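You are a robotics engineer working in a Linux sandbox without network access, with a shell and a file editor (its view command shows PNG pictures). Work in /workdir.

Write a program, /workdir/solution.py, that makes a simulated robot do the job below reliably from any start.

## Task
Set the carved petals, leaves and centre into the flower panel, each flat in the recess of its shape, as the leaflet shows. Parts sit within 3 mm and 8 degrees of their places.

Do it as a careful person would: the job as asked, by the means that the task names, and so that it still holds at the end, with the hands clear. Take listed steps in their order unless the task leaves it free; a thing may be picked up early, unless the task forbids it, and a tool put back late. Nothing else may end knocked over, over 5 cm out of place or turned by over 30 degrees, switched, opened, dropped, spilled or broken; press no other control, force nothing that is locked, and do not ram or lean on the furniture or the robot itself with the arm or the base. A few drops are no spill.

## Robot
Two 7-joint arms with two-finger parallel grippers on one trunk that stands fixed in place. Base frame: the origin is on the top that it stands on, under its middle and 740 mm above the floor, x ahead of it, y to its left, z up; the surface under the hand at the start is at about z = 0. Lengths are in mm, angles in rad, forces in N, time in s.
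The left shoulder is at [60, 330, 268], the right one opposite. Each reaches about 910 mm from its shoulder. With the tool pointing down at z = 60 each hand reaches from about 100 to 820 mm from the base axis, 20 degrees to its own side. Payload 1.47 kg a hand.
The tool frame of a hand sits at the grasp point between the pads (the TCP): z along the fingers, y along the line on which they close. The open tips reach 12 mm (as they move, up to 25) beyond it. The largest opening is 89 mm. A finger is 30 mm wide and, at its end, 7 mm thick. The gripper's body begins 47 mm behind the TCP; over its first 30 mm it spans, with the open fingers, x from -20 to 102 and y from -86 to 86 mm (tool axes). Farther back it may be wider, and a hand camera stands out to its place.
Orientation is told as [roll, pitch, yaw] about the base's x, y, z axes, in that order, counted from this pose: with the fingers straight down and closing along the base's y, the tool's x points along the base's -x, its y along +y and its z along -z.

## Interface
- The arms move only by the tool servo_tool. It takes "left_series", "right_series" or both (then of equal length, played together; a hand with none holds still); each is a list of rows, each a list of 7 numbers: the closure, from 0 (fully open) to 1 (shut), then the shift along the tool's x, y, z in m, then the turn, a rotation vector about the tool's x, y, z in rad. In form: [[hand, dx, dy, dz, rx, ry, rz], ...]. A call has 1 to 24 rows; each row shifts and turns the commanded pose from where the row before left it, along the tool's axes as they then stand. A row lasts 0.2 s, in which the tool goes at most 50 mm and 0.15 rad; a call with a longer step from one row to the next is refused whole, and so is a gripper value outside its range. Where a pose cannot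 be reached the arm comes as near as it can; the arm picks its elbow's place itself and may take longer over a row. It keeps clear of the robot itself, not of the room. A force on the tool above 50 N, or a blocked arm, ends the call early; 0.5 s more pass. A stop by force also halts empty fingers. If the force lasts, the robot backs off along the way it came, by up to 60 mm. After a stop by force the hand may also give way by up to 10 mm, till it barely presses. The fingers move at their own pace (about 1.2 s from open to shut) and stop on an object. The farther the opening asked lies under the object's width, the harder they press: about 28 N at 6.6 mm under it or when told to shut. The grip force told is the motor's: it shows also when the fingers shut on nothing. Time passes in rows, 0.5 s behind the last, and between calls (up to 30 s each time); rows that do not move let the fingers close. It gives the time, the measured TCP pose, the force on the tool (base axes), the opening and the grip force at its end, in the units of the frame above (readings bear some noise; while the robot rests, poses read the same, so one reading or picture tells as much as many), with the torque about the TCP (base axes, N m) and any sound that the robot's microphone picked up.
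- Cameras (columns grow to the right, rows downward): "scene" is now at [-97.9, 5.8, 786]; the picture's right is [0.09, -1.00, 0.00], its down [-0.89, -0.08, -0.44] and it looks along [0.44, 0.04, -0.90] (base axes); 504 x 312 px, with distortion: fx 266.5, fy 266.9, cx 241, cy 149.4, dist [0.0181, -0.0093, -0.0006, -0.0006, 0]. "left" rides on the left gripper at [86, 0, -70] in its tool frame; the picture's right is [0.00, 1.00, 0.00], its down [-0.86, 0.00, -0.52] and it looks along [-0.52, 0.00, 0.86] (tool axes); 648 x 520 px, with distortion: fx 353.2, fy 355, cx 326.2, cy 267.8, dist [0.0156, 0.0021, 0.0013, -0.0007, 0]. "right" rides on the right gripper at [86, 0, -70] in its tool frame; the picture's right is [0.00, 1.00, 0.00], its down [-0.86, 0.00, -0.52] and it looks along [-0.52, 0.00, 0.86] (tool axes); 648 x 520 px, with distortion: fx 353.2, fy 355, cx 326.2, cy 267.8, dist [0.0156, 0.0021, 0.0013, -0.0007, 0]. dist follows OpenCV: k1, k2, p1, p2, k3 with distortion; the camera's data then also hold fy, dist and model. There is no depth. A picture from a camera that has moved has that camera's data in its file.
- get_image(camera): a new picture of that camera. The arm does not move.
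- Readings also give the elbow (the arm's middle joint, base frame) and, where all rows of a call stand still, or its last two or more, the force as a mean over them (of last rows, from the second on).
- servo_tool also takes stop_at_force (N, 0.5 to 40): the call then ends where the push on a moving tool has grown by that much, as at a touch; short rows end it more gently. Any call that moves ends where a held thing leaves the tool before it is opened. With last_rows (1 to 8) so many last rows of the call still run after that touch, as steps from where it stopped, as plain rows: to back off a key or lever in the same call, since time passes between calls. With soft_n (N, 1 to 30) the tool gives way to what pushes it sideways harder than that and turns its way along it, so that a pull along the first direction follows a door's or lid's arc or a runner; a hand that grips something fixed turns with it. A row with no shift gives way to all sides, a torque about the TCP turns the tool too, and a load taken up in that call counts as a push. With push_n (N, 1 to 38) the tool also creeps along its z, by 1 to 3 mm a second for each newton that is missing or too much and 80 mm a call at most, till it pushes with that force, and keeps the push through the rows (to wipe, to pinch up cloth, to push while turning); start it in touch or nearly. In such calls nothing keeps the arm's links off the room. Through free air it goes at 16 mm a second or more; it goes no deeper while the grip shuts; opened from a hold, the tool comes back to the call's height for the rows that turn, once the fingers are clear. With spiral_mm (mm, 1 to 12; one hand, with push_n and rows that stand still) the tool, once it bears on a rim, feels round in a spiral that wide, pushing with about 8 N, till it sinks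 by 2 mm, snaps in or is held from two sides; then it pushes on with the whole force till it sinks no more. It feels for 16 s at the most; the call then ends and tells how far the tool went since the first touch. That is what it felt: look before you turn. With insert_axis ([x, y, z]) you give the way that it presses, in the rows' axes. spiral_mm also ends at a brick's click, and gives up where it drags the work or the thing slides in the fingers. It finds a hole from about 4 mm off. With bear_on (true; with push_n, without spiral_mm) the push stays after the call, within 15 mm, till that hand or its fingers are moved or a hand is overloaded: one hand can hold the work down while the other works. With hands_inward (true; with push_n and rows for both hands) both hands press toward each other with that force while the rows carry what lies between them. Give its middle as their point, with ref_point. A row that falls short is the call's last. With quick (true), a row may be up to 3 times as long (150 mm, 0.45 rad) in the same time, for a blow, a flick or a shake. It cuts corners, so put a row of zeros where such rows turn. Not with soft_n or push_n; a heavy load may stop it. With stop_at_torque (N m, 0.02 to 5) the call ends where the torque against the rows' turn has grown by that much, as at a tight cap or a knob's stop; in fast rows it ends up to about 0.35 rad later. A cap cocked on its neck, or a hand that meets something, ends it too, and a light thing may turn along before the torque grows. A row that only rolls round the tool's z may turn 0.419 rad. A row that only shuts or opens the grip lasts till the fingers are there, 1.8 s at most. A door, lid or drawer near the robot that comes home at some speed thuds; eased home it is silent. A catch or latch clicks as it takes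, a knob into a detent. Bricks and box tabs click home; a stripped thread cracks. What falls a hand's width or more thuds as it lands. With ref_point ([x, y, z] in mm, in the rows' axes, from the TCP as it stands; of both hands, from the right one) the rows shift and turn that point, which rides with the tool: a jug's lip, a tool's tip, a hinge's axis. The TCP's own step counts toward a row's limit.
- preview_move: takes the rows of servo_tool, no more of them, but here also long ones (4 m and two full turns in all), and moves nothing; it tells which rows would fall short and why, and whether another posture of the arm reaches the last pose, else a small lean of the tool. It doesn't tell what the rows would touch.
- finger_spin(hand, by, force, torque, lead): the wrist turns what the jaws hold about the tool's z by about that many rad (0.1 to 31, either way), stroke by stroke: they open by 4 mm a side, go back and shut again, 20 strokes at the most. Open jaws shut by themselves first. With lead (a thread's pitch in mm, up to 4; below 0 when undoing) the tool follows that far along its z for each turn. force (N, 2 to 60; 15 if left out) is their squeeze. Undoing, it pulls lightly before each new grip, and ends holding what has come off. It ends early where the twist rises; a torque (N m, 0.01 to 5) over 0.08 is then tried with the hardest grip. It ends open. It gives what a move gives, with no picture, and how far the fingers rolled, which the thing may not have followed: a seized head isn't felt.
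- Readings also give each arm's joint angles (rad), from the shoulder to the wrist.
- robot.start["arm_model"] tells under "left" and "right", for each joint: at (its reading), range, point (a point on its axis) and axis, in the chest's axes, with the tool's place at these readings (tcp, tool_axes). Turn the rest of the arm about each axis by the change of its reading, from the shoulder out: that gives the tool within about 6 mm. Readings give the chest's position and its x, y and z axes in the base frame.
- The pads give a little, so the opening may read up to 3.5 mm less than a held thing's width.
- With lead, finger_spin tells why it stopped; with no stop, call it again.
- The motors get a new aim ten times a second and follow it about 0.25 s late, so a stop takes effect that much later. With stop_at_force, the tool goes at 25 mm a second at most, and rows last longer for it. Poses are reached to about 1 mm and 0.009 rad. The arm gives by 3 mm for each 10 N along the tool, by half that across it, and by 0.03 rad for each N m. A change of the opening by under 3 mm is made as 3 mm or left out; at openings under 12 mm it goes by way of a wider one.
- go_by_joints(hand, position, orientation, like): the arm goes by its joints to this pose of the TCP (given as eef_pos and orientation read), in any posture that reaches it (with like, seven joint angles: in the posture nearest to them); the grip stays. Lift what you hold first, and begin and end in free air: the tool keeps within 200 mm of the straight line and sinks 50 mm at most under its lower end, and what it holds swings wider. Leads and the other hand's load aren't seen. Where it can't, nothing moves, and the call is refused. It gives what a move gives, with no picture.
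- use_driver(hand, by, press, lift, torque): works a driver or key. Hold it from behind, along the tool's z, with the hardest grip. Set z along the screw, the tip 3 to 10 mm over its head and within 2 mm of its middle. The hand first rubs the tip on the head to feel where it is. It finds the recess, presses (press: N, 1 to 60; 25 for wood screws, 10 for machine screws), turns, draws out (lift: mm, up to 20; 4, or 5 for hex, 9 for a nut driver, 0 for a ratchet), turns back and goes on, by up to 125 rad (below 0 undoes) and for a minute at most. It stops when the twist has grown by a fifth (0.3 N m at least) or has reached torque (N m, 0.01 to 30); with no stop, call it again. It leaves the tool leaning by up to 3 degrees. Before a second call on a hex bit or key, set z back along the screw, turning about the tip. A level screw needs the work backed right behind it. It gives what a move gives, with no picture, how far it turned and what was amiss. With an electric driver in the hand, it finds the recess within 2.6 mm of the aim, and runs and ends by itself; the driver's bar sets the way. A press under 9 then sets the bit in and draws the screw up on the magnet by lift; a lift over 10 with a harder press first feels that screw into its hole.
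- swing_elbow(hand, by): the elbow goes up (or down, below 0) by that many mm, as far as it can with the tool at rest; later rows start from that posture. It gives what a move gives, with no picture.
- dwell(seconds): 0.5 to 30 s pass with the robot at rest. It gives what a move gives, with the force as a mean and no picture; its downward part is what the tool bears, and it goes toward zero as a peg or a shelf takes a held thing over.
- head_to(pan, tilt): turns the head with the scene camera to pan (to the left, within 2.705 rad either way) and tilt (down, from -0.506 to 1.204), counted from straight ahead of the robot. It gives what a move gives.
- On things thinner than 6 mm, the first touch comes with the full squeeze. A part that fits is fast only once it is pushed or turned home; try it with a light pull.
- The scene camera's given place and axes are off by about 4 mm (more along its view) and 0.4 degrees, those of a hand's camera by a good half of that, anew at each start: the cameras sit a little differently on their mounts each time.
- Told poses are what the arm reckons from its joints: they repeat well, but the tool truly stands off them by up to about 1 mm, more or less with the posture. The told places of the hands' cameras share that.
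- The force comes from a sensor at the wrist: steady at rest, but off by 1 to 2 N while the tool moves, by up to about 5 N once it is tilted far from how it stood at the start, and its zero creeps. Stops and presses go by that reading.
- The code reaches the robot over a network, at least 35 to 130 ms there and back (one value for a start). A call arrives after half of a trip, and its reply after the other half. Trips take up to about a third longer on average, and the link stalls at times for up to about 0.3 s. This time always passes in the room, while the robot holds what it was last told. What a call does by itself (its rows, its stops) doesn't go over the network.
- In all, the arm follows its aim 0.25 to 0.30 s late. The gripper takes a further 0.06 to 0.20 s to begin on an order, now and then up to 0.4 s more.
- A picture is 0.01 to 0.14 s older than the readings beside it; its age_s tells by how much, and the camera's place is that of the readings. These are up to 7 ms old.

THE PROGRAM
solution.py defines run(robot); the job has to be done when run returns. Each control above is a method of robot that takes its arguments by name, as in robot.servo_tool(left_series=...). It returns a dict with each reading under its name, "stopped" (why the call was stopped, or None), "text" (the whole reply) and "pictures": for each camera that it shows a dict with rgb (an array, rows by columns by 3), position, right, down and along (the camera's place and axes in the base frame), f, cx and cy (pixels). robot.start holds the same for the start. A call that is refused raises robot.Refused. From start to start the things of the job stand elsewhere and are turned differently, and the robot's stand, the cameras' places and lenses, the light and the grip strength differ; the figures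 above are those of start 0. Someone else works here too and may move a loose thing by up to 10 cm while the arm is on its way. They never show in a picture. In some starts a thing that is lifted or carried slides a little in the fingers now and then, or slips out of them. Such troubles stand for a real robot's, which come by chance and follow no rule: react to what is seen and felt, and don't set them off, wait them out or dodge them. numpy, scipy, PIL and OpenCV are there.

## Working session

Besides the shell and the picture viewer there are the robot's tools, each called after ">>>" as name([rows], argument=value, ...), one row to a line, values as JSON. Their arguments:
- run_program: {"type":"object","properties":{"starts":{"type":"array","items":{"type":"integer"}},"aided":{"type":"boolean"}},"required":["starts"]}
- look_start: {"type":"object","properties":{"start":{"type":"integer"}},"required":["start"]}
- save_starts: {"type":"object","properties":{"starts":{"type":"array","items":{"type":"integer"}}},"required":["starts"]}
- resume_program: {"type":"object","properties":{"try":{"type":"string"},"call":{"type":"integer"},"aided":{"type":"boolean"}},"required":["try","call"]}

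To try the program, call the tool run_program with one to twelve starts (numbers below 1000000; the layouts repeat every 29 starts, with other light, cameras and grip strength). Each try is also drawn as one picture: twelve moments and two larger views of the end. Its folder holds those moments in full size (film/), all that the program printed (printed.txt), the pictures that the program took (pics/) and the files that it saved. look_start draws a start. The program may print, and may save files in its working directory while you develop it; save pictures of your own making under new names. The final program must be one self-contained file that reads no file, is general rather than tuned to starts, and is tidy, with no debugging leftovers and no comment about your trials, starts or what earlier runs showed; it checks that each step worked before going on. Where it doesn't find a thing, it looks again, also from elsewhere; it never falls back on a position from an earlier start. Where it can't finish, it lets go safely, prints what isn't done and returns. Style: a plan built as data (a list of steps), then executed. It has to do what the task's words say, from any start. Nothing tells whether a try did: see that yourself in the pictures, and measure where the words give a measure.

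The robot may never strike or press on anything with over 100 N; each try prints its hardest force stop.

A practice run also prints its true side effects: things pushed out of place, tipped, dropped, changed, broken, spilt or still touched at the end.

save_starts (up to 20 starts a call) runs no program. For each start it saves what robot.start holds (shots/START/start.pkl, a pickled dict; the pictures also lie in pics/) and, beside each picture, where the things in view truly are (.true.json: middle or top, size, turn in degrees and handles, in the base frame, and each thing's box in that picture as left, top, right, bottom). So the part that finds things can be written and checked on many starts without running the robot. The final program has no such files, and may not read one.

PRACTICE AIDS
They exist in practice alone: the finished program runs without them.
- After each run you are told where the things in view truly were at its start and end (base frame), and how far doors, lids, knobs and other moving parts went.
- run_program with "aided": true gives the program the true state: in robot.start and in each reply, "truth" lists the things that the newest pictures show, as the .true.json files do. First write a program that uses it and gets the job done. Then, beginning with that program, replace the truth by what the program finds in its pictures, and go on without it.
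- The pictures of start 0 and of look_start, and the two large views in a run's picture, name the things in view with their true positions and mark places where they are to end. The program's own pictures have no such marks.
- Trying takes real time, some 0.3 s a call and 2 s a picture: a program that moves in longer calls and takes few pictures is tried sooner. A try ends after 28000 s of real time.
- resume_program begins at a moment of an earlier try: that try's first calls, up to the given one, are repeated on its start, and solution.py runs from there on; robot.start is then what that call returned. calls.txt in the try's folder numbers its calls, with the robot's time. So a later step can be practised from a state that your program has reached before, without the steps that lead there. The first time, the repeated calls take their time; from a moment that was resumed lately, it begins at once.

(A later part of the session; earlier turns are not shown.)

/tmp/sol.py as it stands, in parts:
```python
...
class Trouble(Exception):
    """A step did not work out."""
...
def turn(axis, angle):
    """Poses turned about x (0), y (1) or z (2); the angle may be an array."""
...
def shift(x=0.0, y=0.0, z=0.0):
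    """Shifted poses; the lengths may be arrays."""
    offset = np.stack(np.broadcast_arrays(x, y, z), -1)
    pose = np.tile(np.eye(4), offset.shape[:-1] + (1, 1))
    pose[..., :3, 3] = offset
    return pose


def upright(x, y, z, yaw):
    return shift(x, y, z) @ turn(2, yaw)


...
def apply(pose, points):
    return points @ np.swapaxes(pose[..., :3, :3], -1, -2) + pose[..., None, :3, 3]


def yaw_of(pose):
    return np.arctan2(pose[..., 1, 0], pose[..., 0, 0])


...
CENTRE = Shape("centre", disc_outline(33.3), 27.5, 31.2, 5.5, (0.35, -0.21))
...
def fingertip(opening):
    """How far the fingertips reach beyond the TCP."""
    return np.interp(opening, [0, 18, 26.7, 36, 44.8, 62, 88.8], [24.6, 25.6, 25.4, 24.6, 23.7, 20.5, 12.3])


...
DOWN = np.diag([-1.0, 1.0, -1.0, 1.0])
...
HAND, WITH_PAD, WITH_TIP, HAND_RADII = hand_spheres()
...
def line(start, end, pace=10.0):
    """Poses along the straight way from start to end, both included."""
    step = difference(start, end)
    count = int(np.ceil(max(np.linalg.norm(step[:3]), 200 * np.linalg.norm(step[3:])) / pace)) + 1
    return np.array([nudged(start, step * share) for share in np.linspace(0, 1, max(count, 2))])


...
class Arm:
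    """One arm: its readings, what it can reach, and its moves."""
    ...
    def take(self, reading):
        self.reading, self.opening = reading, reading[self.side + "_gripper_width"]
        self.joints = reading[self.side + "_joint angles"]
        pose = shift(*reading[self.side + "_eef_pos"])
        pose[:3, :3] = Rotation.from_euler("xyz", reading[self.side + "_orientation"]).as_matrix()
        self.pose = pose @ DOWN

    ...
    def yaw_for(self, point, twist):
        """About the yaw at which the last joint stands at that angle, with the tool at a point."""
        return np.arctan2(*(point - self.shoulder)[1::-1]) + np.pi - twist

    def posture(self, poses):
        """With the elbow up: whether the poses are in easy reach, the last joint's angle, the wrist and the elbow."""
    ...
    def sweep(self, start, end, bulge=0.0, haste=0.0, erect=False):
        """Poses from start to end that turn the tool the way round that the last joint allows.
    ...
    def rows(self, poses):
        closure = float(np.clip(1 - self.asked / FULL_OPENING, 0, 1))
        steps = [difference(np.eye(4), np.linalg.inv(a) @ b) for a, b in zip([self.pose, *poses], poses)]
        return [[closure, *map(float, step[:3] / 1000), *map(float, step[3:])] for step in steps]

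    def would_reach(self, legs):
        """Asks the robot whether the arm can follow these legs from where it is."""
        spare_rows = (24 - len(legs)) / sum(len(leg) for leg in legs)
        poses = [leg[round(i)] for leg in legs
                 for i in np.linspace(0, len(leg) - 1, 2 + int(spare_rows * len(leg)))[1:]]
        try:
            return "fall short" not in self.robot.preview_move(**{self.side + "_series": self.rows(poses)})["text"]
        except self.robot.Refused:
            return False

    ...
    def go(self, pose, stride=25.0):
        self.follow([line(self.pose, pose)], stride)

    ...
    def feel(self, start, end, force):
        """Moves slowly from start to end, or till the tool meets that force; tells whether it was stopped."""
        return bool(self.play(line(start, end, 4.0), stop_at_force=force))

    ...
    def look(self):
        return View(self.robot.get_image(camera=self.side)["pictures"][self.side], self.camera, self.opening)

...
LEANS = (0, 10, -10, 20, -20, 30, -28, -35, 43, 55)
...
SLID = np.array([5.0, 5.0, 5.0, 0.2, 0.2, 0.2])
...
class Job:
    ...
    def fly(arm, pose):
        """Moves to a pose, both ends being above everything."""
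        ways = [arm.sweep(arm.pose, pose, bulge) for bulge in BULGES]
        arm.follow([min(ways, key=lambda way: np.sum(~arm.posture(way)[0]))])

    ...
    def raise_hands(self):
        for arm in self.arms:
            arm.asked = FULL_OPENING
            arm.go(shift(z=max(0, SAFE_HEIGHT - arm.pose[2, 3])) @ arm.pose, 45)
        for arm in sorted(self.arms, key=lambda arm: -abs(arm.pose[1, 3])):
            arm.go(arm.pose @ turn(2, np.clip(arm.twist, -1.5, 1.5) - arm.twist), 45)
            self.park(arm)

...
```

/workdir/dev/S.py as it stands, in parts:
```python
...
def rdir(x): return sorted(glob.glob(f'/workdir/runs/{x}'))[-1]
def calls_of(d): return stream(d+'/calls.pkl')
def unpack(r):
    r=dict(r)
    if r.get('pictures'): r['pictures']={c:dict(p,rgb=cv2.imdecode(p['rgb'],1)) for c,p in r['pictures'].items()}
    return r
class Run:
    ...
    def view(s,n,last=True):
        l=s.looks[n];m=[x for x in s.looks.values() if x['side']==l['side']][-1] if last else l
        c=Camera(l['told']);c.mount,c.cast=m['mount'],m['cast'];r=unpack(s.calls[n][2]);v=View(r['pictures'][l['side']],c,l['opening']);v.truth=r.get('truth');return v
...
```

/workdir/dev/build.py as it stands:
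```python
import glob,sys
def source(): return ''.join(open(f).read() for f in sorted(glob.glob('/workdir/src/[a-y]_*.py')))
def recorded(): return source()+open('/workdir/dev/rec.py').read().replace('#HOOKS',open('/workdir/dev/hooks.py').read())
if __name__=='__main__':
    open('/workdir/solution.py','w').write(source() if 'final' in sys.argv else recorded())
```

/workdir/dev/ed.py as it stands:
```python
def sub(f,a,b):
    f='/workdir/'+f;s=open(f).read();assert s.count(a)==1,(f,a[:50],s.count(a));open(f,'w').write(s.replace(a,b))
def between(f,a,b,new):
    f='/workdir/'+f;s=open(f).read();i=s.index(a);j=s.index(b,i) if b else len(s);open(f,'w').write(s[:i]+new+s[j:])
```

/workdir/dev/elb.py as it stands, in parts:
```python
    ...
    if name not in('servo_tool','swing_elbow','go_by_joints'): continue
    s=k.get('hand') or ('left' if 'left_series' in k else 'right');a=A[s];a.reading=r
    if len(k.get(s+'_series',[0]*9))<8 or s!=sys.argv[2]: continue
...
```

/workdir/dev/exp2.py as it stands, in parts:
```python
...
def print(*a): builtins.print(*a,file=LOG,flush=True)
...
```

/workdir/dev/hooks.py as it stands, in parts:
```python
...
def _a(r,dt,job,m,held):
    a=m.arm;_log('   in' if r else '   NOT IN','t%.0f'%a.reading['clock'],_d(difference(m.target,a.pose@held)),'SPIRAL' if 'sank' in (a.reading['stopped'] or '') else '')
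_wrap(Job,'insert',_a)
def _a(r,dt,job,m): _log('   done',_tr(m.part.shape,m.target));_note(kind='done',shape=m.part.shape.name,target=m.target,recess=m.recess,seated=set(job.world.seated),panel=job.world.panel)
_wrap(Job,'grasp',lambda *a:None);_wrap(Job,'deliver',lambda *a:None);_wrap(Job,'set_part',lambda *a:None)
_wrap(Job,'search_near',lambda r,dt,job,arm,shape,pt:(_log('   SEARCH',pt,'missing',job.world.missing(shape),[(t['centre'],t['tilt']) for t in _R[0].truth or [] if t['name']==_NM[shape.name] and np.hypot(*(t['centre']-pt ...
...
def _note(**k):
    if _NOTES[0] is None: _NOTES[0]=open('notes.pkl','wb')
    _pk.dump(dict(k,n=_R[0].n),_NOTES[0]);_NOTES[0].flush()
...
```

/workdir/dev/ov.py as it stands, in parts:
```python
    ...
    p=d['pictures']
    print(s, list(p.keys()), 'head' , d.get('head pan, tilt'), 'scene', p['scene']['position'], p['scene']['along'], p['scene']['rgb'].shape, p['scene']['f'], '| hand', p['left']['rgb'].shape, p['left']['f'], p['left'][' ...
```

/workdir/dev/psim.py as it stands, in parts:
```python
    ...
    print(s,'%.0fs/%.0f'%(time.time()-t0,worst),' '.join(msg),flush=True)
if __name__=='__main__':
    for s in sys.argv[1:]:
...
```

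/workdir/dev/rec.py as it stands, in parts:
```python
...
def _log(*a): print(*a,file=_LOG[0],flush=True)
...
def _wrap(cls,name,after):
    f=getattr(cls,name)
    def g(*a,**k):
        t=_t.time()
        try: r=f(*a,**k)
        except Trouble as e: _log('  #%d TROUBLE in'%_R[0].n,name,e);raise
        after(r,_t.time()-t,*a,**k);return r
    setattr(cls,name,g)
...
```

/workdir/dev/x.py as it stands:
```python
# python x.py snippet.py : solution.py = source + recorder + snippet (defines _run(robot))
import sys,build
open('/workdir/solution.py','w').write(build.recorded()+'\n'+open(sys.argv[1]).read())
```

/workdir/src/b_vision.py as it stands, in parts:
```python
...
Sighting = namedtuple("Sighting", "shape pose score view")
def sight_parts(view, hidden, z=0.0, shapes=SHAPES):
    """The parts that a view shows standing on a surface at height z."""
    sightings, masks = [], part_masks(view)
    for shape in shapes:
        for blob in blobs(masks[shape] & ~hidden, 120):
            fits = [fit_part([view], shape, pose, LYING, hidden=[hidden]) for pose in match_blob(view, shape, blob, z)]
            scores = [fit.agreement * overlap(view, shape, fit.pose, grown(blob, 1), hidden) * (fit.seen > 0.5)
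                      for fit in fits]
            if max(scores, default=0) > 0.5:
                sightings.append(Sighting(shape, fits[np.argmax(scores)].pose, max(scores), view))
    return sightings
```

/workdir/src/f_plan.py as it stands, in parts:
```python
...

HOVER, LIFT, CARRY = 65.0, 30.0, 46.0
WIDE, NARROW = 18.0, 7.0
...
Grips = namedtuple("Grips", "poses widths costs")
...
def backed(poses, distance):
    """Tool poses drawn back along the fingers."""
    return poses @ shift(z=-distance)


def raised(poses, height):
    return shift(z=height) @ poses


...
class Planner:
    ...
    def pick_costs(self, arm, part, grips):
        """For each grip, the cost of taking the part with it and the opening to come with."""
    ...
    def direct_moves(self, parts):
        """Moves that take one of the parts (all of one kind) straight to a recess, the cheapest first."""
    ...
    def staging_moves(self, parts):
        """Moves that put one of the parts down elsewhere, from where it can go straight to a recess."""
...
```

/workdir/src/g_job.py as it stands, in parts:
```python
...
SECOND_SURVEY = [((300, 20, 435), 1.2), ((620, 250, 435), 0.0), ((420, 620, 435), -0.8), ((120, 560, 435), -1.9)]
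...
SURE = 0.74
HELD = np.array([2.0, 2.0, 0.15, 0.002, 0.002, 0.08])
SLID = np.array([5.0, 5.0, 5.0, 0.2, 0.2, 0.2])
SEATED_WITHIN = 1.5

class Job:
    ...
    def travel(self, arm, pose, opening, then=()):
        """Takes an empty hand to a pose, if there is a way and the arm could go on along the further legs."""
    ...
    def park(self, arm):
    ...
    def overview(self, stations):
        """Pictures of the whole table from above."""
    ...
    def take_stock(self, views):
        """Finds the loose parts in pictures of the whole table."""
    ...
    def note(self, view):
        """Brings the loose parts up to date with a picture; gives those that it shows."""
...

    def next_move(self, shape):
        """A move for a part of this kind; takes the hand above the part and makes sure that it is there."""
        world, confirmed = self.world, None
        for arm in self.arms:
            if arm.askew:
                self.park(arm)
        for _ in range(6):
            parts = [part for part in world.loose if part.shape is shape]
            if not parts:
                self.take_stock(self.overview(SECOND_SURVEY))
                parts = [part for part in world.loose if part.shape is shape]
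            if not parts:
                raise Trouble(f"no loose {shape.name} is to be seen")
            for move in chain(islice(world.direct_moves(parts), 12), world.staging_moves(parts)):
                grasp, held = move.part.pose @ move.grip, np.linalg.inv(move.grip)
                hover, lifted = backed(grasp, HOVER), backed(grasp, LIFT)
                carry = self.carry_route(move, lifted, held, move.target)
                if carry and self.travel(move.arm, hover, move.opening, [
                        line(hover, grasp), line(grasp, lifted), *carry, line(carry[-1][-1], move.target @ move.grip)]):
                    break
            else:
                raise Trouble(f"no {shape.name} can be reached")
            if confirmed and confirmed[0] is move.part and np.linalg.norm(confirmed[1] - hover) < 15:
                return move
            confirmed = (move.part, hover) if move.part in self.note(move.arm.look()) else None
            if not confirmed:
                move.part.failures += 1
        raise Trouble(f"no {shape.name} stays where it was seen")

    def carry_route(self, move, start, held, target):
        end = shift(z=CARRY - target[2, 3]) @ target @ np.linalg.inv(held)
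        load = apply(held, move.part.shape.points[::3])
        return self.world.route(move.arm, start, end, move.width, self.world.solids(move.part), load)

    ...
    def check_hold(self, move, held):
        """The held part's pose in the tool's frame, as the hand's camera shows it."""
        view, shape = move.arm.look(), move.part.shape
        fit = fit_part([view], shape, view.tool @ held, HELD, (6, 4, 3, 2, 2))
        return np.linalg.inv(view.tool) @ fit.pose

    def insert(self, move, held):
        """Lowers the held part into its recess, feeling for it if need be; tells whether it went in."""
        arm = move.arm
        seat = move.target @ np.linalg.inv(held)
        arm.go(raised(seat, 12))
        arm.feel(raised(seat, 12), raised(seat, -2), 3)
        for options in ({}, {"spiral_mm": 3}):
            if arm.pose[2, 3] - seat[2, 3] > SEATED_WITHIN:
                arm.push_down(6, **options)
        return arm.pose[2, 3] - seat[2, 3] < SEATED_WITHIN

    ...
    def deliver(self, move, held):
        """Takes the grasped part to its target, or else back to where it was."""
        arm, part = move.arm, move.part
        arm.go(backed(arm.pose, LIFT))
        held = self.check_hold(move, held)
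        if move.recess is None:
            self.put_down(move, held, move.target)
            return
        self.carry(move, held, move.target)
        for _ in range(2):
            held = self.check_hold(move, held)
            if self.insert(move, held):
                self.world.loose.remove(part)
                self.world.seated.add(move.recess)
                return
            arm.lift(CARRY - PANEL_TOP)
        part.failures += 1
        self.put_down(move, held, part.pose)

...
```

View /workdir/dev/o.png

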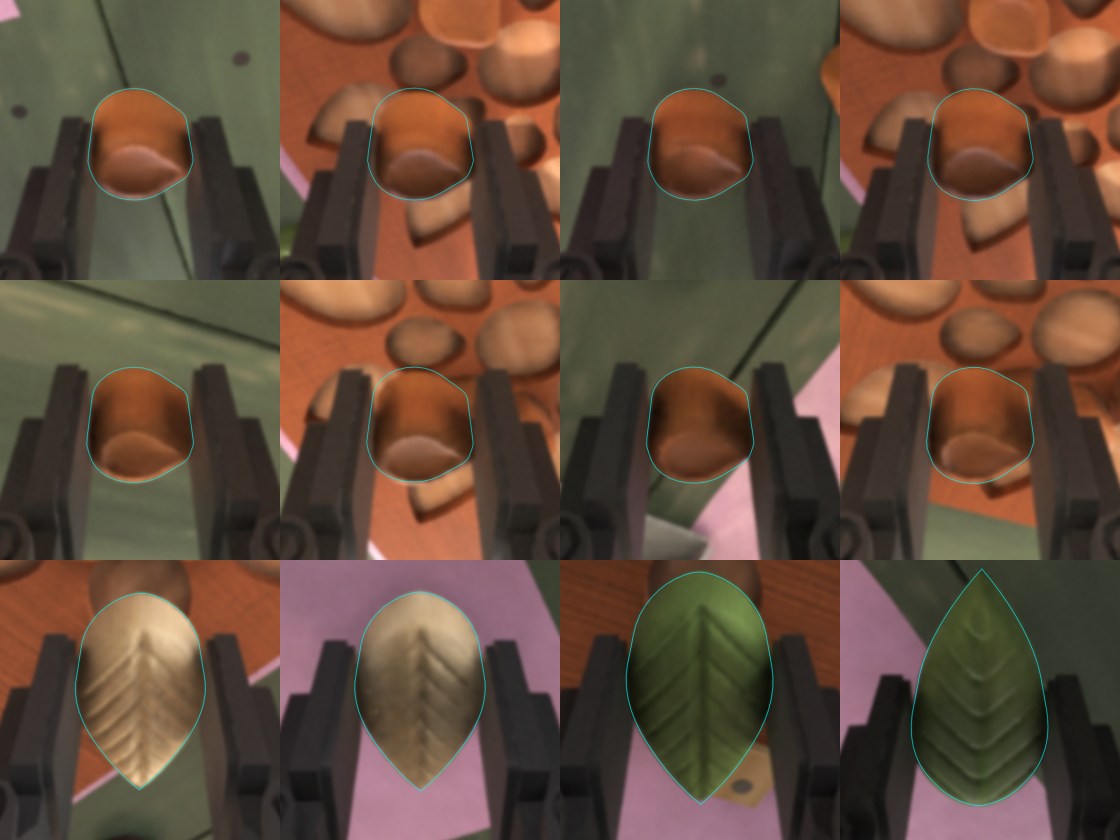

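```bash
cd /workdir/dev && cat > p1.py <<'EOF'
from ed import *
G='src/g_job.py'
between(G,'    def next_move','    def carry_route','''    def approach(self, shape):
        """Chooses a move for a part of this kind and takes the hand above that part."""
        world = self.world
        for arm in self.arms:
            if arm.askew:
                self.park(arm)
        if not any(part.shape is shape for part in world.loose):
            self.take_stock(self.overview(SECOND_SURVEY))
        parts = [part for part in world.loose if part.shape is shape]
        if not parts:
            raise Trouble(f"no loose {shape.name} is to be seen")
        for move in chain(islice(world.direct_moves(parts), 12), world.staging_moves(parts)):
            grasp = move.part.pose @ move.grip
            hover, lifted = backed(grasp, HOVER), backed(grasp, LIFT)
            carry = self.carry_route(move, lifted, np.linalg.inv(move.grip), move.target)
            if carry and self.travel(move.arm, hover, move.opening, [
                    line(hover, grasp), line(grasp, lifted), *carry, line(carry[-1][-1], move.target @ move.grip)]):
                return move
        raise Trouble(f"no {shape.name} can be reached")

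    def next_move(self, shape):
        """A move for a part of this kind, with the hand above the part and the part seen to be there."""
        for _ in range(6):
            move = self.approach(shape)
            part, planned = move.part, move.part.pose
            if part not in self.note(move.arm.look()):
                part.failures += 1
                continue
            moved = np.linalg.norm(apply(part.pose, shape.points) - apply(planned, shape.points), axis=1).max()
            grip = Grips(move.grip[None], np.array([move.width]), np.zeros(1))
            cost, opening = self.world.pick_costs(move.arm, part, grip)
            if moved < 1.5 or (moved < 8 and np.isfinite(cost[0]) and opening[0] >= move.opening):
                return move
        raise Trouble(f"no {shape.name} stays where it was seen")

''')
sub(G,'SEATED_WITHIN = 1.5','SEATED_WITHIN = 2.6')
sub(G,'''            held = self.check_hold(move, held)
            if self.insert''','''            self.check_hold(move, held)
            if self.insert''')
sub(G,'''        arm.go(raised(seat, 12))
        arm.feel(raised(seat, 12), raised(seat, -2), 3)''','''        arm.go(raised(seat, 20))
        arm.feel(raised(seat, 20), raised(seat, -3), 3)''')
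sub('src/f_plan.py','65.0, 30.0, 46.0','65.0, 30.0, 42.0')
V='src/b_vision.py'
sub(V,'''                sightings.append(Sighting(shape, fits[np.argmax(scores)].pose, max(scores), view))''','''                pose = fits[np.argmax(scores)].pose
                pose = upright(*pose[:2, 3], z, 0.0 if shape is CENTRE else yaw_of(pose))
                sightings.append(Sighting(shape, pose, max(scores), view))''')
sub(G,'HELD = np.array([2.0, 2.0, 0.15, 0.002, 0.002, 0.08])','HELD = np.array([2.0, 2.0, 0.7, 0.002, 0.002, 0.08])')
sub(G,'''        return np.linalg.inv(view.tool) @ fit.pose
''','''        return np.linalg.inv(view.tool) @ raised(fit.pose, (view.tool @ held)[2, 3] - fit.pose[2, 3])
''')
H='dev/hooks.py'
sub(H,"_log('   in' if r","_note(kind='in',ok=r,tool=a.pose,held=held,target=m.target,shape=m.part.shape.name,side=a.side,recess=m.recess);_log('   in' if r")
sub(H,"_wrap(Job,'grasp',lambda *a:None);","_wrap(Job,'grasp',lambda h,dt,job,m:_note(kind='grasp',held=h,pose=m.part.pose,grip=m.grip,shape=m.part.shape.name));")
EOF
python p1.py; python build.py
```

```text
(no output)
```

>>> run_program(starts=[4,5,6,7,8,9], aided=true)

```text
start 4: the program ran to its end; ended at 449 s after 278 calls; force stops 0; side effects: none; picture: runs/019_start4/film.png
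truly, at the start (base frame, mm): round petal middle [313.0, -235.0, 10.0], turned -169.0 degrees; round petal middle [450.0, -371.0, 10.0], turned 23.0 degrees; round petal middle [297.0, -333.0, 10.0], turned -159.0 degrees; round petal middle [487.0, -264.0, 10.0], turned -87.0 degrees; round petal middle [249.0, -233.0, 10.0], turned 36.0 degrees; round petal middle [528.0, -352.0, 10.0], turned -108.0 degrees; round petal middle [433.0, -228.0, 10.0], turned -49.0 degrees; round petal middle [145.0, -71.0, 10.0], turned -179.0 degrees; long petal middle [416.0, 360.0, 8.0], turned 58.0 degrees; long petal middle [193.0, 91.0, 8.0], turned -112.0 degrees; long petal middle [438.0, -14.0, 8.0], turned -87.0 degrees; long petal middle [426.0, 448.0, 8.0], turned -102.0 degrees; short petal middle [313.0, 305.0, 8.0], turned -147.0 degrees; short petal middle [190.0, 339.0, 8.0], turned 140.0 degrees; short petal middle [100.0, 120.0, 8.0], turned -100.0 degrees; short petal middle [423.0, 272.0, 8.0], turned 83.0 degrees
truly, at the end (base frame, mm): round petal middle [293.0, -12.0, 22.0], turned -157.0 degrees; round petal middle [337.0, 30.0, 22.0], turned 66.0 degrees; round petal middle [355.0, 12.0, 22.0], turned 23.0 degrees; round petal middle [337.0, -31.0, 22.0], turned -64.0 degrees; round petal middle [354.0, -13.0, 22.0], turned -22.0 degrees; round petal middle [312.0, -31.0, 22.0], turned -112.0 degrees; round petal middle [311.0, 31.0, 22.0], turned 111.0 degrees; round petal middle [293.0, 12.0, 22.0], turned 159.0 degrees; long petal middle [374.0, -50.0, 20.0], turned -45.0 degrees; long petal middle [274.0, -50.0, 20.0], turned -135.0 degrees; long petal middle [160.0, -74.0, 8.0], turned -91.0 degrees; long petal middle [274.0, 50.0, 20.0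], turned 136.0 degrees; short petal middle [313.0, 305.0, 8.0], turned -147.0 degrees; short petal middle [190.0, 339.0, 8.0], turned 140.0 degrees; short petal middle [100.0, 120.0, 8.0], turned -100.0 degrees; short petal middle [423.0, 272.0, 8.0], turned 83.0 degrees
Not done: no long petal stays where it was seen

start 5: the program ran to its end; ended at 383 s after 215 calls; force stops 0; side effects: none; picture: runs/019_start5/film.png
truly, at the start (base frame, mm): round petal middle [140.0, -187.0, 10.0], turned -132.0 degrees; round petal middle [653.0, -391.0, 10.0], turned 149.0 degrees; round petal middle [366.0, -402.0, 10.0], turned 85.0 degrees; round petal middle [440.0, -250.0, 10.0], turned -177.0 degrees; round petal middle [247.0, -287.0, 10.0], turned 1.0 degrees; round petal middle [213.0, -408.0, 10.0], turned -158.0 degrees; round petal middle [220.0, -331.0, 10.0], turned -44.0 degrees; round petal middle [496.0, -280.0, 10.0], turned -103.0 degrees; long petal middle [228.0, 335.0, 8.0], turned -39.0 degrees; long petal middle [507.0, 226.0, 8.0], turned 24.0 degrees; long petal middle [325.0, 254.0, 8.0], turned -136.0 degrees; short petal middle [486.0, 109.0, 8.0], turned 54.0 degrees; short petal middle [246.0, 205.0, 8.0], turned 93.0 degrees; short petal middle [414.0, 200.0, 8.0], turned -138.0 degrees; short petal middle [590.0, 223.0, 8.0], turned 113.0 degrees; carved leaf middle [338.0, 367.0, 8.0], turned -139.0 degrees
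truly, at the end (base frame, mm): round petal middle [293.0, -37.0, 22.0], turned 159.0 degrees; round petal middle [507.0, -379.0, 11.0], turned -131.0 degrees; round petal middle [337.0, -20.0, 22.0], turned 69.0 degrees; round petal middle [312.0, -20.0, 22.0], turned 111.0 degrees; round petal middle [355.0, -38.0, 22.0], turned 23.0 degrees; round petal middle [293.0, -62.0, 22.0], turned -158.0 degrees; round petal middle [311.0, -80.0, 22.0], turned -116.0 degrees; round petal middle [337.0, -81.0, 22.0], turned -67.0 degrees; long petal middle [228.0, 335.0, 8.0], turned -39.0 degrees; long petal middle [507.0, 226.0, 8.0], turned 24.0 degrees; long petal middle [325.0, 254.0, 8.0], turned -136.0 degrees; short petal middle [486.0, 109.0, 8.0], turned 54.0 degrees; short petal middle [246.0, 205.0, 8.0], turned 93.0 degrees; short petal middle [414.0, 200.0, 8.0], turned -138.0 degrees; short petal middle [590.0, 223.0, 8.0], turned 113.0 degrees; carved leaf middle [338.0, 367.0, 8.0], turned -139.0 degrees
Not done: no loose round petal is to be seen

start 6: the program ran to its end; ended at 673 s after 397 calls; force stops 0; side effects: none; picture: runs/019_start6/film.png
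truly, at the start (base frame, mm): round petal middle [324.0, -425.0, 10.0], turned 107.0 degrees; round petal middle [275.0, -311.0, 10.0], turned -100.0 degrees; round petal middle [445.0, -28.0, 10.0], turned 58.0 degrees; round petal middle [398.0, -420.0, 10.0], turned 143.0 degrees; round petal middle [489.0, -429.0, 10.0], turned 127.0 degrees; round petal middle [187.0, -265.0, 10.0], turned 69.0 degrees; round petal middle [444.0, -172.0, 10.0], turned -33.0 degrees; round petal middle [176.0, -334.0, 10.0], turned 143.0 degrees; long petal middle [164.0, 211.0, 8.0], turned 123.0 degrees; long petal middle [528.0, 260.0, 8.0], turned -35.0 degrees; long petal middle [259.0, 364.0, 8.0], turned -155.0 degrees; long petal middle [281.0, 231.0, 8.0], turned -109.0 degrees; short petal middle [370.0, 269.0, 8.0], turned -27.0 degrees; short petal middle [418.0, 370.0, 8.0], turned 9.0 degrees; short petal middle [141.0, 49.0, 8.0], turned -126.0 degrees; short petal middle [538.0, 399.0, 8.0], turned -86.0 degrees
truly, at the end (base frame, mm): round petal middle [293.0, -37.0, 22.0], turned 157.0 degrees; round petal middle [336.0, -81.0, 22.0], turned -66.0 degrees; round petal middle [336.0, -20.0, 22.0], turned 68.0 degrees; round petal middle [312.0, -81.0, 22.0], turned -112.0 degrees; round petal middle [293.0, -63.0, 22.0], turned -160.0 degrees; round petal middle [354.0, -37.0, 22.0], turned 21.0 degrees; round petal middle [311.0, -19.0, 22.0], turned 111.0 degrees; round petal middle [354.0, -63.0, 22.0], turned -22.0 degrees; long petal middle [374.0, 0.0, 20.0], turned 46.0 degrees; long petal middle [375.0, -100.0, 20.0], turned -45.0 degrees; long petal middle [274.0, 0.0, 20.0], turned 136.0 degrees; long petal middle [274.0, -100.0, 20.0],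 turned -134.0 degrees; short petal middle [324.0, -114.0, 20.0], turned -89.0 degrees; short petal middle [389.0, -50.0, 20.0], turned 1.0 degrees; short petal middle [260.0, -50.0, 20.0], turned -180.0 degrees; short petal middle [324.0, 14.0, 20.0], turned 89.0 degrees

start 7: the program ran to its end; ended at 577 s after 448 calls; force stops 0; side effects: none; picture: runs/019_start7/film.png
truly, at the start (base frame, mm): round petal middle [359.0, -407.0, 10.0], turned 76.0 degrees; round petal middle [288.0, -367.0, 10.0], turned 117.0 degrees; round petal middle [196.0, -82.0, 10.0], turned 105.0 degrees; round petal middle [418.0, -324.0, 10.0], turned -133.0 degrees; round petal middle [322.0, -279.0, 10.0], turned 121.0 degrees; round petal middle [128.0, -206.0, 10.0], turned -125.0 degrees; round petal middle [481.0, -83.0, 10.0], turned -176.0 degrees; round petal middle [484.0, -185.0, 10.0], turned -58.0 degrees; long petal middle [302.0, 254.0, 8.0], turned 169.0 degrees; long petal middle [570.0, 281.0, 8.0], turned 115.0 degrees; short petal middle [138.0, 206.0, 8.0], turned 47.0 degrees; short petal middle [379.0, 419.0, 8.0], turned -62.0 degrees; short petal middle [213.0, 60.0, 8.0], turned -55.0 degrees; short petal middle [564.0, 351.0, 8.0], turned 173.0 degrees; carved leaf middle [443.0, 189.0, 8.0], turned 139.0 degrees; carved leaf middle [519.0, -325.0, 8.0], turned -144.0 degrees
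truly, at the end (base frame, mm): round petal middle [355.0, -63.0, 22.0], turned -22.0 degrees; round petal middle [337.0, -80.0, 22.0], turned -67.0 degrees; round petal middle [293.0, -63.0, 22.0], turned -159.0 degrees; round petal middle [311.0, -81.0, 22.0], turned -113.0 degrees; round petal middle [293.0, -37.0, 22.0], turned 155.0 degrees; round petal middle [355.0, -37.0, 22.0], turned 22.0 degrees; round petal middle [311.0, -19.0, 22.0], turned 110.0 degrees; round petal middle [337.0, -19.0, 22.0], turned 67.0 degrees; long petal middle [274.0, 0.0, 20.0], turned 135.0 degrees; long petal middle [375.0, 0.0, 20.0], turned 45.0 degrees; long petal middle [273.0, -100.0, 23.0], turned -134.0 degrees; long petal middle [374.0, -100.0, 20.0], turned -44.0 degrees; short petal middle [138.0, 206.0, 8.0], turned 47.0 degrees; short petal middle [324.0, -114.0, 20.0], turned -90.0 degrees; short petal middle [213.0, 60.0, 8.0], turned -55.0 degrees; short petal middle [324.0, 14.0, 20.0], turned 91.0 degrees
Not done: no short petal can be reached

start 8: the program ran to its end; ended at 741 s after 458 calls; force stops 0; side effects: none; picture: runs/019_start8/film.png
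truly, at the start (base frame, mm): round petal middle [302.0, -365.0, 10.0], turned -175.0 degrees; round petal middle [209.0, -235.0, 10.0], turned -109.0 degrees; round petal middle [549.0, -361.0, 10.0], turned -43.0 degrees; round petal middle [479.0, -348.0, 10.0], turned -33.0 degrees; round petal middle [305.0, -316.0, 10.0], turned -53.0 degrees; round petal middle [424.0, -286.0, 10.0], turned -110.0 degrees; round petal middle [238.0, -356.0, 10.0], turned 16.0 degrees; long petal middle [457.0, 125.0, 8.0], turned 172.0 degrees; long petal middle [387.0, 224.0, 8.0], turned -171.0 degrees; long petal middle [424.0, 318.0, 8.0], turned 62.0 degrees; long petal middle [579.0, 339.0, 8.0], turned 43.0 degrees; short petal middle [231.0, 270.0, 8.0], turned 116.0 degrees; short petal middle [138.0, 157.0, 8.0], turned 142.0 degrees; short petal middle [231.0, 363.0, 8.0], turned 105.0 degrees; short petal middle [567.0, 216.0, 8.0], turned -9.0 degrees; carved leaf middle [468.0, -38.0, 8.0], turned 136.0 degrees
truly, at the end (base frame, mm): round petal middle [293.0, -37.0, 22.0], turned 155.0 degrees; round petal middle [311.0, -81.0, 22.0], turned -111.0 degrees; round petal middle [294.0, -62.0, 22.0], turned -159.0 degrees; round petal middle [337.0, -20.0, 22.0], turned 67.0 degrees; round petal middle [311.0, -19.0, 22.0], turned 112.0 degrees; round petal middle [355.0, -37.0, 22.0], turned 24.0 degrees; round petal middle [337.0, -81.0, 22.0], turned -67.0 degrees; round petal middle [354.0, -63.0, 22.0], turned -22.0 degrees; long petal middle [273.0, 0.0, 20.0], turned 135.0 degrees; long petal middle [274.0, -100.0, 20.0], turned -135.0 degrees; long petal middle [375.0, 0.0, 20.0], turned 46.0 degrees; long petal middle [374.0, -100.0, 20.0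], turned -45.0 degrees; short petal middle [324.0, 14.0, 20.0], turned 90.0 degrees; short petal middle [388.0, -49.0, 20.0], turned 1.0 degrees; short petal middle [260.0, -50.0, 20.0], turned -179.0 degrees; short petal middle [324.0, -114.0, 20.0], turned -90.0 degrees

start 9: the program ran to its end; ended at 770 s after 485 calls; force stops 0; side effects: none; picture: runs/019_start9/film.png
truly, at the start (base frame, mm): round petal middle [186.0, -351.0, 10.0], turned 46.0 degrees; round petal middle [435.0, -420.0, 10.0], turned 42.0 degrees; round petal middle [422.0, -512.0, 10.0], turned 130.0 degrees; round petal middle [449.0, -227.0, 10.0], turned 28.0 degrees; round petal middle [165.0, -272.0, 10.0], turned -176.0 degrees; round petal middle [291.0, -475.0, 10.0], turned 78.0 degrees; round petal middle [559.0, -407.0, 10.0], turned 67.0 degrees; round petal middle [492.0, -490.0, 10.0], turned -70.0 degrees; long petal middle [548.0, 101.0, 8.0], turned 172.0 degrees; long petal middle [311.0, 163.0, 8.0], turned -1.0 degrees; long petal middle [171.0, 21.0, 8.0], turned 179.0 degrees; long petal middle [323.0, 71.0, 8.0], turned 54.0 degrees; short petal middle [144.0, 254.0, 8.0], turned 12.0 degrees; short petal middle [419.0, 290.0, 8.0], turned 106.0 degrees; short petal middle [550.0, 250.0, 8.0], turned -172.0 degrees; short petal middle [163.0, -45.0, 8.0], turned -146.0 degrees
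truly, at the end (base frame, mm): round petal middle [337.0, -119.0, 22.0], turned 65.0 degrees; round petal middle [311.0, -119.0, 22.0], turned 111.0 degrees; round petal middle [293.0, -163.0, 22.0], turned -157.0 degrees; round petal middle [355.0, -137.0, 22.0], turned 24.0 degrees; round petal middle [355.0, -163.0, 22.0], turned -22.0 degrees; round petal middle [294.0, -137.0, 22.0], turned 156.0 degrees; round petal middle [337.0, -181.0, 22.0], turned -67.0 degrees; round petal middle [311.0, -181.0, 22.0], turned -111.0 degrees; long petal middle [274.0, -200.0, 20.0], turned -135.0 degrees; long petal middle [375.0, -200.0, 20.0], turned -45.0 degrees; long petal middle [273.0, -100.0, 20.0], turned 135.0 degrees; long petal middle [374.0, -100.0, 20.0], turned 45.0 degrees; short petal middle [388.0, -150.0, 20.0], turned 1.0 degrees; short petal middle [324.0, -85.0, 20.0], turned 90.0 degrees; short petal middle [260.0, -150.0, 20.0], turned -179.0 degrees; short petal middle [324.0, -214.0, 20.0], turned -90.0 degrees
```

```bash
cd /workdir/dev && cat > sm.py <<'EOF'
# anomalies of runs: python sm.py 019 [context lines]
import sys,glob,re
for d in sorted(glob.glob(f'/workdir/runs/{sys.argv[1]}*')):
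    L=open(d+'/log.txt').read().split('\n');out=[];last=None
    for l in L:
        if 'MOVE' in l: last=l
        t=re.search(r'tilt (\d+)',l);e=re.search(r'truth-est \[([^\]]*)\]',l)
        big=e and max(abs(float(x)) for x in e.group(1).split())>2.6 and 'done' not in l
        if re.search('TROUBLE in (?!set_part|carry_out)|SEARCH|NOT IN|Error|heard|STRAY|SLID|UNSEAT|REFUSED',l) or (t and int(t.group(1))>2) or big or ('survey' in l and '[8, 4, 4, 2, 1]' not in l):
            if last and last is not l: out.append(last[:last.find(' twist')])
            last=None;out.append(l[:200])
    print('==',d[14:],'in',sum(l.startswith('   in') for l in L),'spirals',sum('SPIRAL' in l for l in L),'previews',sum('PREVIEW' in l for l in L),'moves',sum('MOVE' in l for l in L))
    if out: print('\n'.join(out[:int(sys.argv[2]) if len(sys.argv)>2 else 14]))
EOF
python sm.py 019
```

```text
== 019_start4 in 11 spirals 8 previews 0 moves 12
survey 69s panel (324.3 -0.2 0.0 y0.0 t0.0) [8, 4, 3, 2, 1] ['[-0.4 -1.1 0.5 | -0.1 -0.1 -0.1]', '[3.2 -2.4 -3.4 | -0.0 -0.2 0.2]'] t 101.4
#247 t416 MOVE right long petal (438.7 -13.8 0.0 y-87.1 t0.0) -> (159.4 -75.3 0.0 y-90.0 t0.0) w56.7 o75 lean [ 0. 10.]
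  #278 TROUBLE in next_move no long petal stays where it was seen
== 019_start5 in 7 spirals 2 previews 2 moves 8
survey 75s panel (324.2 -50.6 0.0 y0.1 t0.0) [7, 3, 4, 2, 1] ['[-0.8 -0.7 -0.1 | 0.0 -0.1 -0.0]', '[-0.8 2.2 -1.7 | -0.1 -0.1 -0.1]'] t 104.2
#89 t169 MOVE right round petal (653.3 -391.9 0.0 y150.2 t0.0) -> 0 w26.5 o44 lean [0. 0.]
  #95 TROUBLE in deliver a part slipped out of the right hand
   SEARCH [ 445.02 -332.24    0.  ] missing True [([507.0, -379.0, 11.0], 90), ([496.0, -280.0, 10.0], 0)]
#182 t318 MOVE right round petal (495.9 -280.1 0.0 y-101.7 t0.0) -> 6 w25.2 o43 lean [ -0. -28.]
  #215 TROUBLE in next_move no loose round petal is to be seen
== 019_start6 in 19 spirals 7 previews 3 moves 20
survey 67s panel (324.2 -50.6 0.0 y-0.0 t0.0) [7, 4, 4, 2, 1] ['[0.7 1.5 -1.9 | 0.1 0.0 -0.1]', '[-0.7 1.2 0.6 | -0.0 0.3 0.1]'] t 107.5
== 019_start7 in 14 spirals 7 previews 119 moves 17
#58 t127 MOVE right round petal (359.5 -407.4 0.0 y76.8 t0.0) -> 1 w23.0 o41 lean [0. 0.]
  #61 TROUBLE in grasp the fingers did not close on the round petal
#254 t416 MOVE left long petal (103.0 110.6 0.0 y86.4 t0.0) -> 10 w33.2 o51 lean [  0. -10.]
   done truth-est [-0.7  1.5  2.7] yaw 1.0 tilt 8
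#368 t543 MOVE right short petal (139.2 205.7 0.0 y47.2 t0.0) -> (159.2 -36.0 0.0 y90.0 t0.0) w32.3 o50 lean [ -0. -20.]
  #370 TROUBLE in grasp a pose was out of the right hand's reach
  #448 TROUBLE in next_move no short petal can be reached
== 019_start8 in 19 spirals 10 previews 12 moves 23
#227 t370 MOVE right round petal (86.7 -236.9 0.0 y116.3 t0.0) -> (458.2 -289.8 0.0 y60.0 t0.0) w26.5 o44 lean [ -0. -35.]
  #229 TROUBLE in grasp a pose was out of the right hand's reach
== 019_start9 in 19 spirals 11 previews 33 moves 23
```

```bash
cd /workdir/dev && export OMP_NUM_THREADS=1 OPENBLAS_NUM_THREADS=1 && grep -E "^ *#(36[0-9]|37[0-9]|44[5-8]) " ../runs/019_start7/log.txt | cut -c1-250 | sed 's/would fall short//'; grep -E "^ *#(21[5-9]|22[0-9]|23[0-9]|24[0-9]) " ../runs/019_start8/log.txt | cut -c1-250; python - <<'EOF'
from S import *
import re,collections
for run in ('019_start7','019_start8','019_start9','019_start6','019_start5'):
    C=calls_of(rdir(run));cnt=collections.Counter()
    for n,(name,k,r) in enumerate(C):
        if name=='preview_move' and 'short' in r['text']:
            cnt[re.sub(r'[\d.]+','N',r['text'].split('(')[1].split(';')[0])]+=1
    print(run,dict(cnt))
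EOF
```

```text
  #360 PREVIEW right hand : row 12, 13, 14, 15 (row 12: the arm would meet the other arm; short by 16.0 mm and 0.017 rad; another posture of the arm reaches the last pose)
  #361 PREVIEW right hand : row 9, 10, 11, 12 (row 9: the arm would meet the other arm; short by 18.0 mm and 0.017 rad; another posture of the arm reaches the last pose)
  #362 PREVIEW right hand : row 13, 14, 15, 16, 17 (row 13: the arm would meet the other arm; short by 16.0 mm and 0.017 rad; another posture of the arm reaches the last pose)
  #363 PREVIEW right hand : row 10, 11, 12, 13 (row 10: the arm would meet the other arm; short by 17.0 mm and 0.017 rad; another posture of the arm reaches the last pose)
  #364 PREVIEW right hand : row 10, 11, 12, 13, 14 (row 10: the arm would meet the other arm; short by 17.0 mm and 0.017 rad; another posture of the arm reaches the last pose)
  #365 PREVIEW right hand : row 9, 10, 11, 12 (row 9: the arm would meet the other arm; short by 18.0 mm and 0.017 rad; another posture of the arm reaches the last pose)
#368 t543 MOVE right short petal (139.2 205.7 0.0 y47.2 t0.0) -> (159.2 -36.0 0.0 y90.0 t0.0) w32.3 o50 lean [ -0. -20.] twist 0.65/1.03 j3 0.86 (44s) truth-est [-1.2  0.3 -0.1] yaw -0.2 tilt 0
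  #370 t546  ["right hand out of reach, approached as far as the arm can: row 5 (row 5: the arm would meet the robot's body; short by 3.0 mm and 0.0 rad)"]
  #370 TROUBLE in grasp a pose was out of the right hand's reach
  #374 PREVIEW right hand : row 10, 11, 12, 13, 14 (row 10: the arm would meet the other arm; short by 43.0 mm and 0.052 rad; another posture of the arm reaches the last pose)
  #375 PREVIEW right hand : row 12, 13, 14, 15, 16 (row 12: the arm would meet the other arm; short by 45.0 mm and 0.052 rad; another posture of the arm reaches the last pose)
  #376 PREVIEW right hand : row 11, 12, 13, 14, 15 (row 11: the arm would meet the other arm; short by 52.0 mm and 0.087 rad; another posture of the arm reaches the last pose)
  #377 PREVIEW right hand : row 10, 11, 12, 13, 14 (row 10: the arm would meet the other arm; short by 43.0 mm and 0.052 rad; another posture of the arm reaches the last pose)
  #378 PREVIEW right hand : row 12, 13, 14, 15, 16 (row 12: the arm would meet the other arm; short by 44.0 mm and 0.052 rad; another posture of the arm reaches the last pose)
  #379 PREVIEW right hand : row 10, 11, 12, 13, 14 (row 10: the arm would meet the other arm; short by 34.0 mm and 0.157 rad; another posture of the arm reaches the last pose)
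  #445 PREVIEW right hand : row 13, 14, 15, 16, 17 (row 13: the arm would meet the other arm; short by 19.0 mm and 0.017 rad; another posture of the arm reaches the last pose)
  #446 PREVIEW right hand : row 10, 11, 12, 13 (row 10: the arm would meet the other arm; short by 20.0 mm and 0.017 rad; another posture of the arm reaches the last pose)
  #447 PREVIEW right hand : row 10, 11, 12, 13, 14, 15 (row 10: the arm would meet the other arm; short by 20.0 mm and 0.017 rad; another posture of the arm reaches the last pose)
  #448 PREVIEW right hand : row 10, 11, 12, 13, 14 (row 10: the arm would meet the other arm; short by 20.0 mm and 0.017 rad; another posture of the arm reaches the last pose)
  #448 TROUBLE in next_move no short petal can be reached
  #448 TROUBLE in set_part no short petal can be reached
  #224 PREVIEW right hand would fall short: row 8 (row 8: the arm would meet the robot's body; short by 20.0 mm and 0.0 rad; another posture of the arm reaches the last pose)
#227 t370 MOVE right round petal (86.7 -236.9 0.0 y116.3 t0.0) -> (458.2 -289.8 0.0 y60.0 t0.0) w26.5 o44 lean [ -0. -35.] twist 0.18/0.10 j3 0.23 (4s) truth-est [-0.7 -0.1 -0.3] yaw -2.3 tilt 0
  #229 t373  ["right hand out of reach, approached as far as the arm can: row 4 (row 4: the arm would meet the robot's body; short by 4.0 mm and 0.0 rad)"]
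  #229 TROUBLE in grasp a pose was out of the right hand's reach
  #232 PREVIEW right hand would fall short: row 5, 6 (row 5: the arm would meet the robot's body; short by 20.0 mm and 0.0 rad; another posture of the arm reaches the last pose)
#235 t379 MOVE right round petal (85.2 -236.3 0.0 y114.0 t0.0) -> (458.2 -289.8 0.0 y0.0 t0.0) w23.0 o41 lean [ -0. -35.] twist -0.04/-0.20 j3 0.54 (4s) truth-est [ 0.8 -0.7 -0.3] yaw 0.0 tilt 0
#249 t398 MOVE right round petal (458.0 -290.6 0.0 y-0.7 t0.0) -> 7 w26.2 o44 lean [  0. -35.] twist 0.68/0.64 j3 -0.23 (3s) truth-est [ 0.  -0.4 -0.3] yaw -0.3 tilt 0
019_start7 {'row N: the arm would meet the other arm': 119}
019_start8 {"row N: the arm would meet the robot's body": 4, 'row N: the arm would meet the other arm': 8}
019_start9 {'row N: the arm would meet the other arm': 33}
019_start6 {'row N: the arm would meet the other arm': 3}
019_start5 {"row N: the arm would meet the robot's body": 1, 'row N: the arm would meet the other arm': 1}
```

```bash
cd /workdir/dev && export OMP_NUM_THREADS=1 OPENBLAS_NUM_THREADS=1 && cat > pv.py <<'EOF'
from S import *
import re
def rows_of(runs):
    out=[]
    for d in runs:
        C=calls_of(d);R=type('R',(),dict(start=unpack(C[0][2])))();A={s:Arm(R,s) for s in('left','right')}
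        for n,(name,k,r) in enumerate(C):
            if n and 'left_eef_pos' in r and name!='preview_move':
                for a in A.values(): a.take(r)
            if name!='preview_move': continue
            s='left' if 'left_series' in k else 'right';a=A[s];T=a.pose;bad=set();why=''
            if 'short' in r['text']:
                bad={int(x) for x in re.search(r'short: row ([\d, ]+)',r['text']).group(1).replace(',',' ').split()};why=r['text'].split('(')[1].split(';')[0].split(': ')[1]
            for i,row in enumerate(k[s+'_series'],1):
                S_=shift(*(np.array(row[1:4])*1000));S_[:3,:3]=Rotation.from_rotvec(row[4:]).as_matrix();T=T@S_
                if bad and i>min(bad): break
                out.append(dict(run=d[14:],n=n,arm=a,T=T,bad=i in bad,why=why if i in bad else '',opening=a.opening,asked=(1-row[0])*88.8,short=float(re.search(r'short by ([\d.]+)',r['text']).group(1)) if i in bad else 0))
    return out
def parts(a,T,o):
    e,tw,w,el=a.posture(T[None]);P=apply(T,HAND+o/2*WITH_PAD+fingertip(o)*WITH_TIP);F=w+(el-w)*np.linspace(0,1,8)[:,None]
    return {'fing':(P[WITH_TIP[:,2]>0],0),'body':(P[(HAND_RADII==6)&(abs(HAND[:,0])<30)],0),'cam':(P[HAND[:,0]>50],0),'wrist':(P[HAND_RADII>40],0),'fore':(F,0)}
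if __name__=='__main__':
    D=rows_of(sorted(glob.glob('/workdir/runs/01[89]*')))
    for why,axis in(('the arm would meet the other arm','other'),("the arm would meet the robot's body",'own')):
        X=[];
        for d in D:
            if d['bad'] and d['why']!=why: continue
            a=d['arm'];c=a.shoulder[:2]*([1,-1] if axis=='other' else 1)
            X.append([d['bad'],d['short']]+[np.linalg.norm(p[:,:2]-c,axis=1).min() for p,_ in parts(a,d['T'],d['opening']).values()]+list(d['T'][:3,3]))
        X=np.array(X);print(why,'cols bad short fing body cam wrist fore')
        print('ok min',X[X[:,0]==0][:,2:7].min(0));B=X[X[:,0]==1];print(B[np.unique((B[:,2:7]/12).round(),axis=0,return_index=True)[1]][:24].round())
EOF
python pv.py
```

```text
the arm would meet the other arm cols bad short fing body cam wrist fore
ok min [ 81.45  85.1   86.25 128.23 144.28]
[[   1.   52.   94.   76.  106.  125.  185.  147.  214.   98.]
 [   1.   38.   94.   76.  120.  125.  185.  147.  214.   98.]
 [   1.   34.   99.   81.  100.  134.  213.  146.  206.   98.]
 [   1.   52.   98.   81.  107.  124.  185.  146.  215.   98.]
 [   1.   40.   98.   81.  118.  124.  185.  146.  215.   98.]
 [   1.   33.  100.   82.  131.  134.  198.  150.  211.   93.]
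 [   1.   43.   99.   81.  145.  134.  213.  146.  206.   98.]
 [   1.   19.  100.   84.  149.  140.  210.  144.  205.   95.]
 [   1.   18.  101.   86.  152.  142.  211.  148.  206.   94.]
 [   1.   34.   92.   84.  173.  136.  180.  195. -268.   99.]
 [   1.   49.   92.   91.  171.  130.  191.  156.  251.   93.]
 [   1.   40.   96.   96.  176.  134.  194.  161.  250.   93.]
 [   1.   53.   97.  103.  181.  133.  198.  152.  248.   94.]
 [   1.   44.  101.  108.  186.  138.  201.  156.  246.   93.]
 [   1.   15.  107.   89.  106.  130.  200.  100. -188.   80.]
 [   1.   10.  108.   89.  123.  133.  203.  113. -194.   94.]
 [   1.   33.  104.   86.  132.  133.  198.  148.  211.   93.]
 [   1.   16.  105.   90.  153.  141.  211.  146.  207.   94.]
 [   1.   15.  107.   92.  156.  143.  211.  151.  208.   93.]
 [   1.   21.  112.  101.  191.  158.  210.  202. -234.   99.]
 [   1.    9.  108.  106.  189.  140.  181.  194. -267.   99.]
 [   1.    4.  133.  115.  134.  157.  217.  197. -221.   66.]
 [   1.    5.  149.  152.  224.  165.  205.  203. -241.   99.]
 [   1.   19.  253.  214.  150.  161.  200.  233.   98.   69.]]
the arm would meet the robot's body cols bad short fing body cam wrist fore
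ok min [ 66.74  88.49 155.32 138.98   0.01]
[[   1.   19.   63.   97.  162.  142.   14.   87. -236.   39.]
 [   1.   40.   67.  108.  171.  147.    6.  142. -385.  101.]
 [   1.   25.   66.  107.  170.  147.    6.  137. -394.  101.]
 [   1.   23.   76.  105.  172.  154.    5.  149. -400.   72.]
 [   1.   32.   77.  111.  177.  157.    2.  153. -393.   73.]
 [   1.   14.   72.  114.  178.  153.    6.  132. -405.   72.]
 [   1.   36.   78.   97.  164.  149.    6.  152. -397.  101.]
 [   1.   36.  494.  483.  560.  521.  152.  146. -194.   99.]]
```

```bash
cd /workdir/dev && cat > e1.py <<'EOF'
def _run(robot):
    job=Job(robot);job.raise_hands();a=job.arms[1];rng=np.random.default_rng(1)
    p=np.array([300,-150,330.]);a.asked=45;job.fly(a,upright(*p,a.yaw_for(p,0))@DOWN)
    n=0
    while n<600:
        c=np.array([(60,-330),(60,330),(0,0)][n%3]);az=rng.uniform(*[(-1.7,1.7),(-1.6,0.2),(-1.3,1.3)][n%3]);u=np.array([np.cos(az),np.sin(az),0]);
        p=np.r_[c,rng.choice([9,9,40,75])]+u*60
        G=upright(*p,rng.uniform(-np.pi,np.pi))@turn(1,np.radians(rng.choice(LEANS+(0,0))))@DOWN@shift(0,0,-24)
        path=np.array([shift(*(u*d))@G for d in np.r_[np.arange(230,120,-30),np.arange(120,-1,-8)]])
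        e,tw,_,_=a.posture(path)
        k=np.argmin(np.r_[e&(abs(tw)<2.8),False])
        if k<8 or abs(np.diff(tw[:k])).max()>1: continue
        sw=a.sweep(a.pose,path[0])
        if not a.posture(sw)[0].all(): continue
        robot.preview_move(right_series=a.rows([sw[len(sw)//3],sw[2*len(sw)//3],*path[:k]]));n+=1
EOF
python x.py e1.py
```

```text
(no output)
```

>>> run_program(starts=[1], aided=true)

```text
start 1: the program ran to its end; ended at 73 s after 611 calls; force stops 0; side effects: none; picture: runs/020_start1/film.png
truly, at the start (base frame, mm): round petal middle [566.0, -480.0, 10.0], turned -22.0 degrees; round petal middle [423.0, -475.0, 10.0], turned -121.0 degrees; round petal middle [289.0, -395.0, 10.0], turned 112.0 degrees; round petal middle [458.0, -205.0, 10.0], turned -178.0 degrees; round petal middle [481.0, -469.0, 10.0], turned -41.0 degrees; round petal middle [90.0, -405.0, 10.0], turned -107.0 degrees; round petal middle [169.0, -300.0, 10.0], turned -64.0 degrees; round petal middle [369.0, -425.0, 10.0], turned -49.0 degrees; long petal middle [419.0, 345.0, 8.0], turned -90.0 degrees; long petal middle [142.0, 112.0, 8.0], turned -169.0 degrees; long petal middle [249.0, 144.0, 8.0], turned 66.0 degrees; short petal middle [463.0, -9.0, 8.0], turned -75.0 degrees; short petal middle [351.0, 184.0, 8.0], turned -15.0 degrees; short petal middle [373.0, 247.0, 8.0], turned -142.0 degrees; short petal middle [236.0, 312.0, 8.0], turned 156.0 degrees; carved leaf middle [544.0, 191.0, 8.0], turned 57.0 degrees
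truly, at the end (base frame, mm): round petal middle [566.0, -480.0, 10.0], turned -22.0 degrees; round petal middle [423.0, -475.0, 10.0], turned -121.0 degrees; round petal middle [289.0, -395.0, 10.0], turned 112.0 degrees; round petal middle [458.0, -205.0, 10.0], turned -178.0 degrees; round petal middle [481.0, -469.0, 10.0], turned -41.0 degrees; round petal middle [90.0, -405.0, 10.0], turned -107.0 degrees; round petal middle [169.0, -300.0, 10.0], turned -64.0 degrees; round petal middle [369.0, -425.0, 10.0], turned -49.0 degrees; long petal middle [419.0, 345.0, 8.0], turned -90.0 degrees; long petal middle [142.0, 112.0, 8.0], turned -169.0 degrees; long petal middle [249.0, 144.0, 8.0], turned 66.0 degrees; short petal middle [463.0, -9.0, 8.0], turned -75.0 degrees; short petal middle [351.0, 184.0, 8.0], turned -15.0 degrees; short petal middle [373.0, 247.0, 8.0], turned -142.0 degrees; short petal middle [236.0, 312.0, 8.0], turned 156.0 degrees; carved leaf middle [544.0, 191.0, 8.0], turned 57.0 degrees
```

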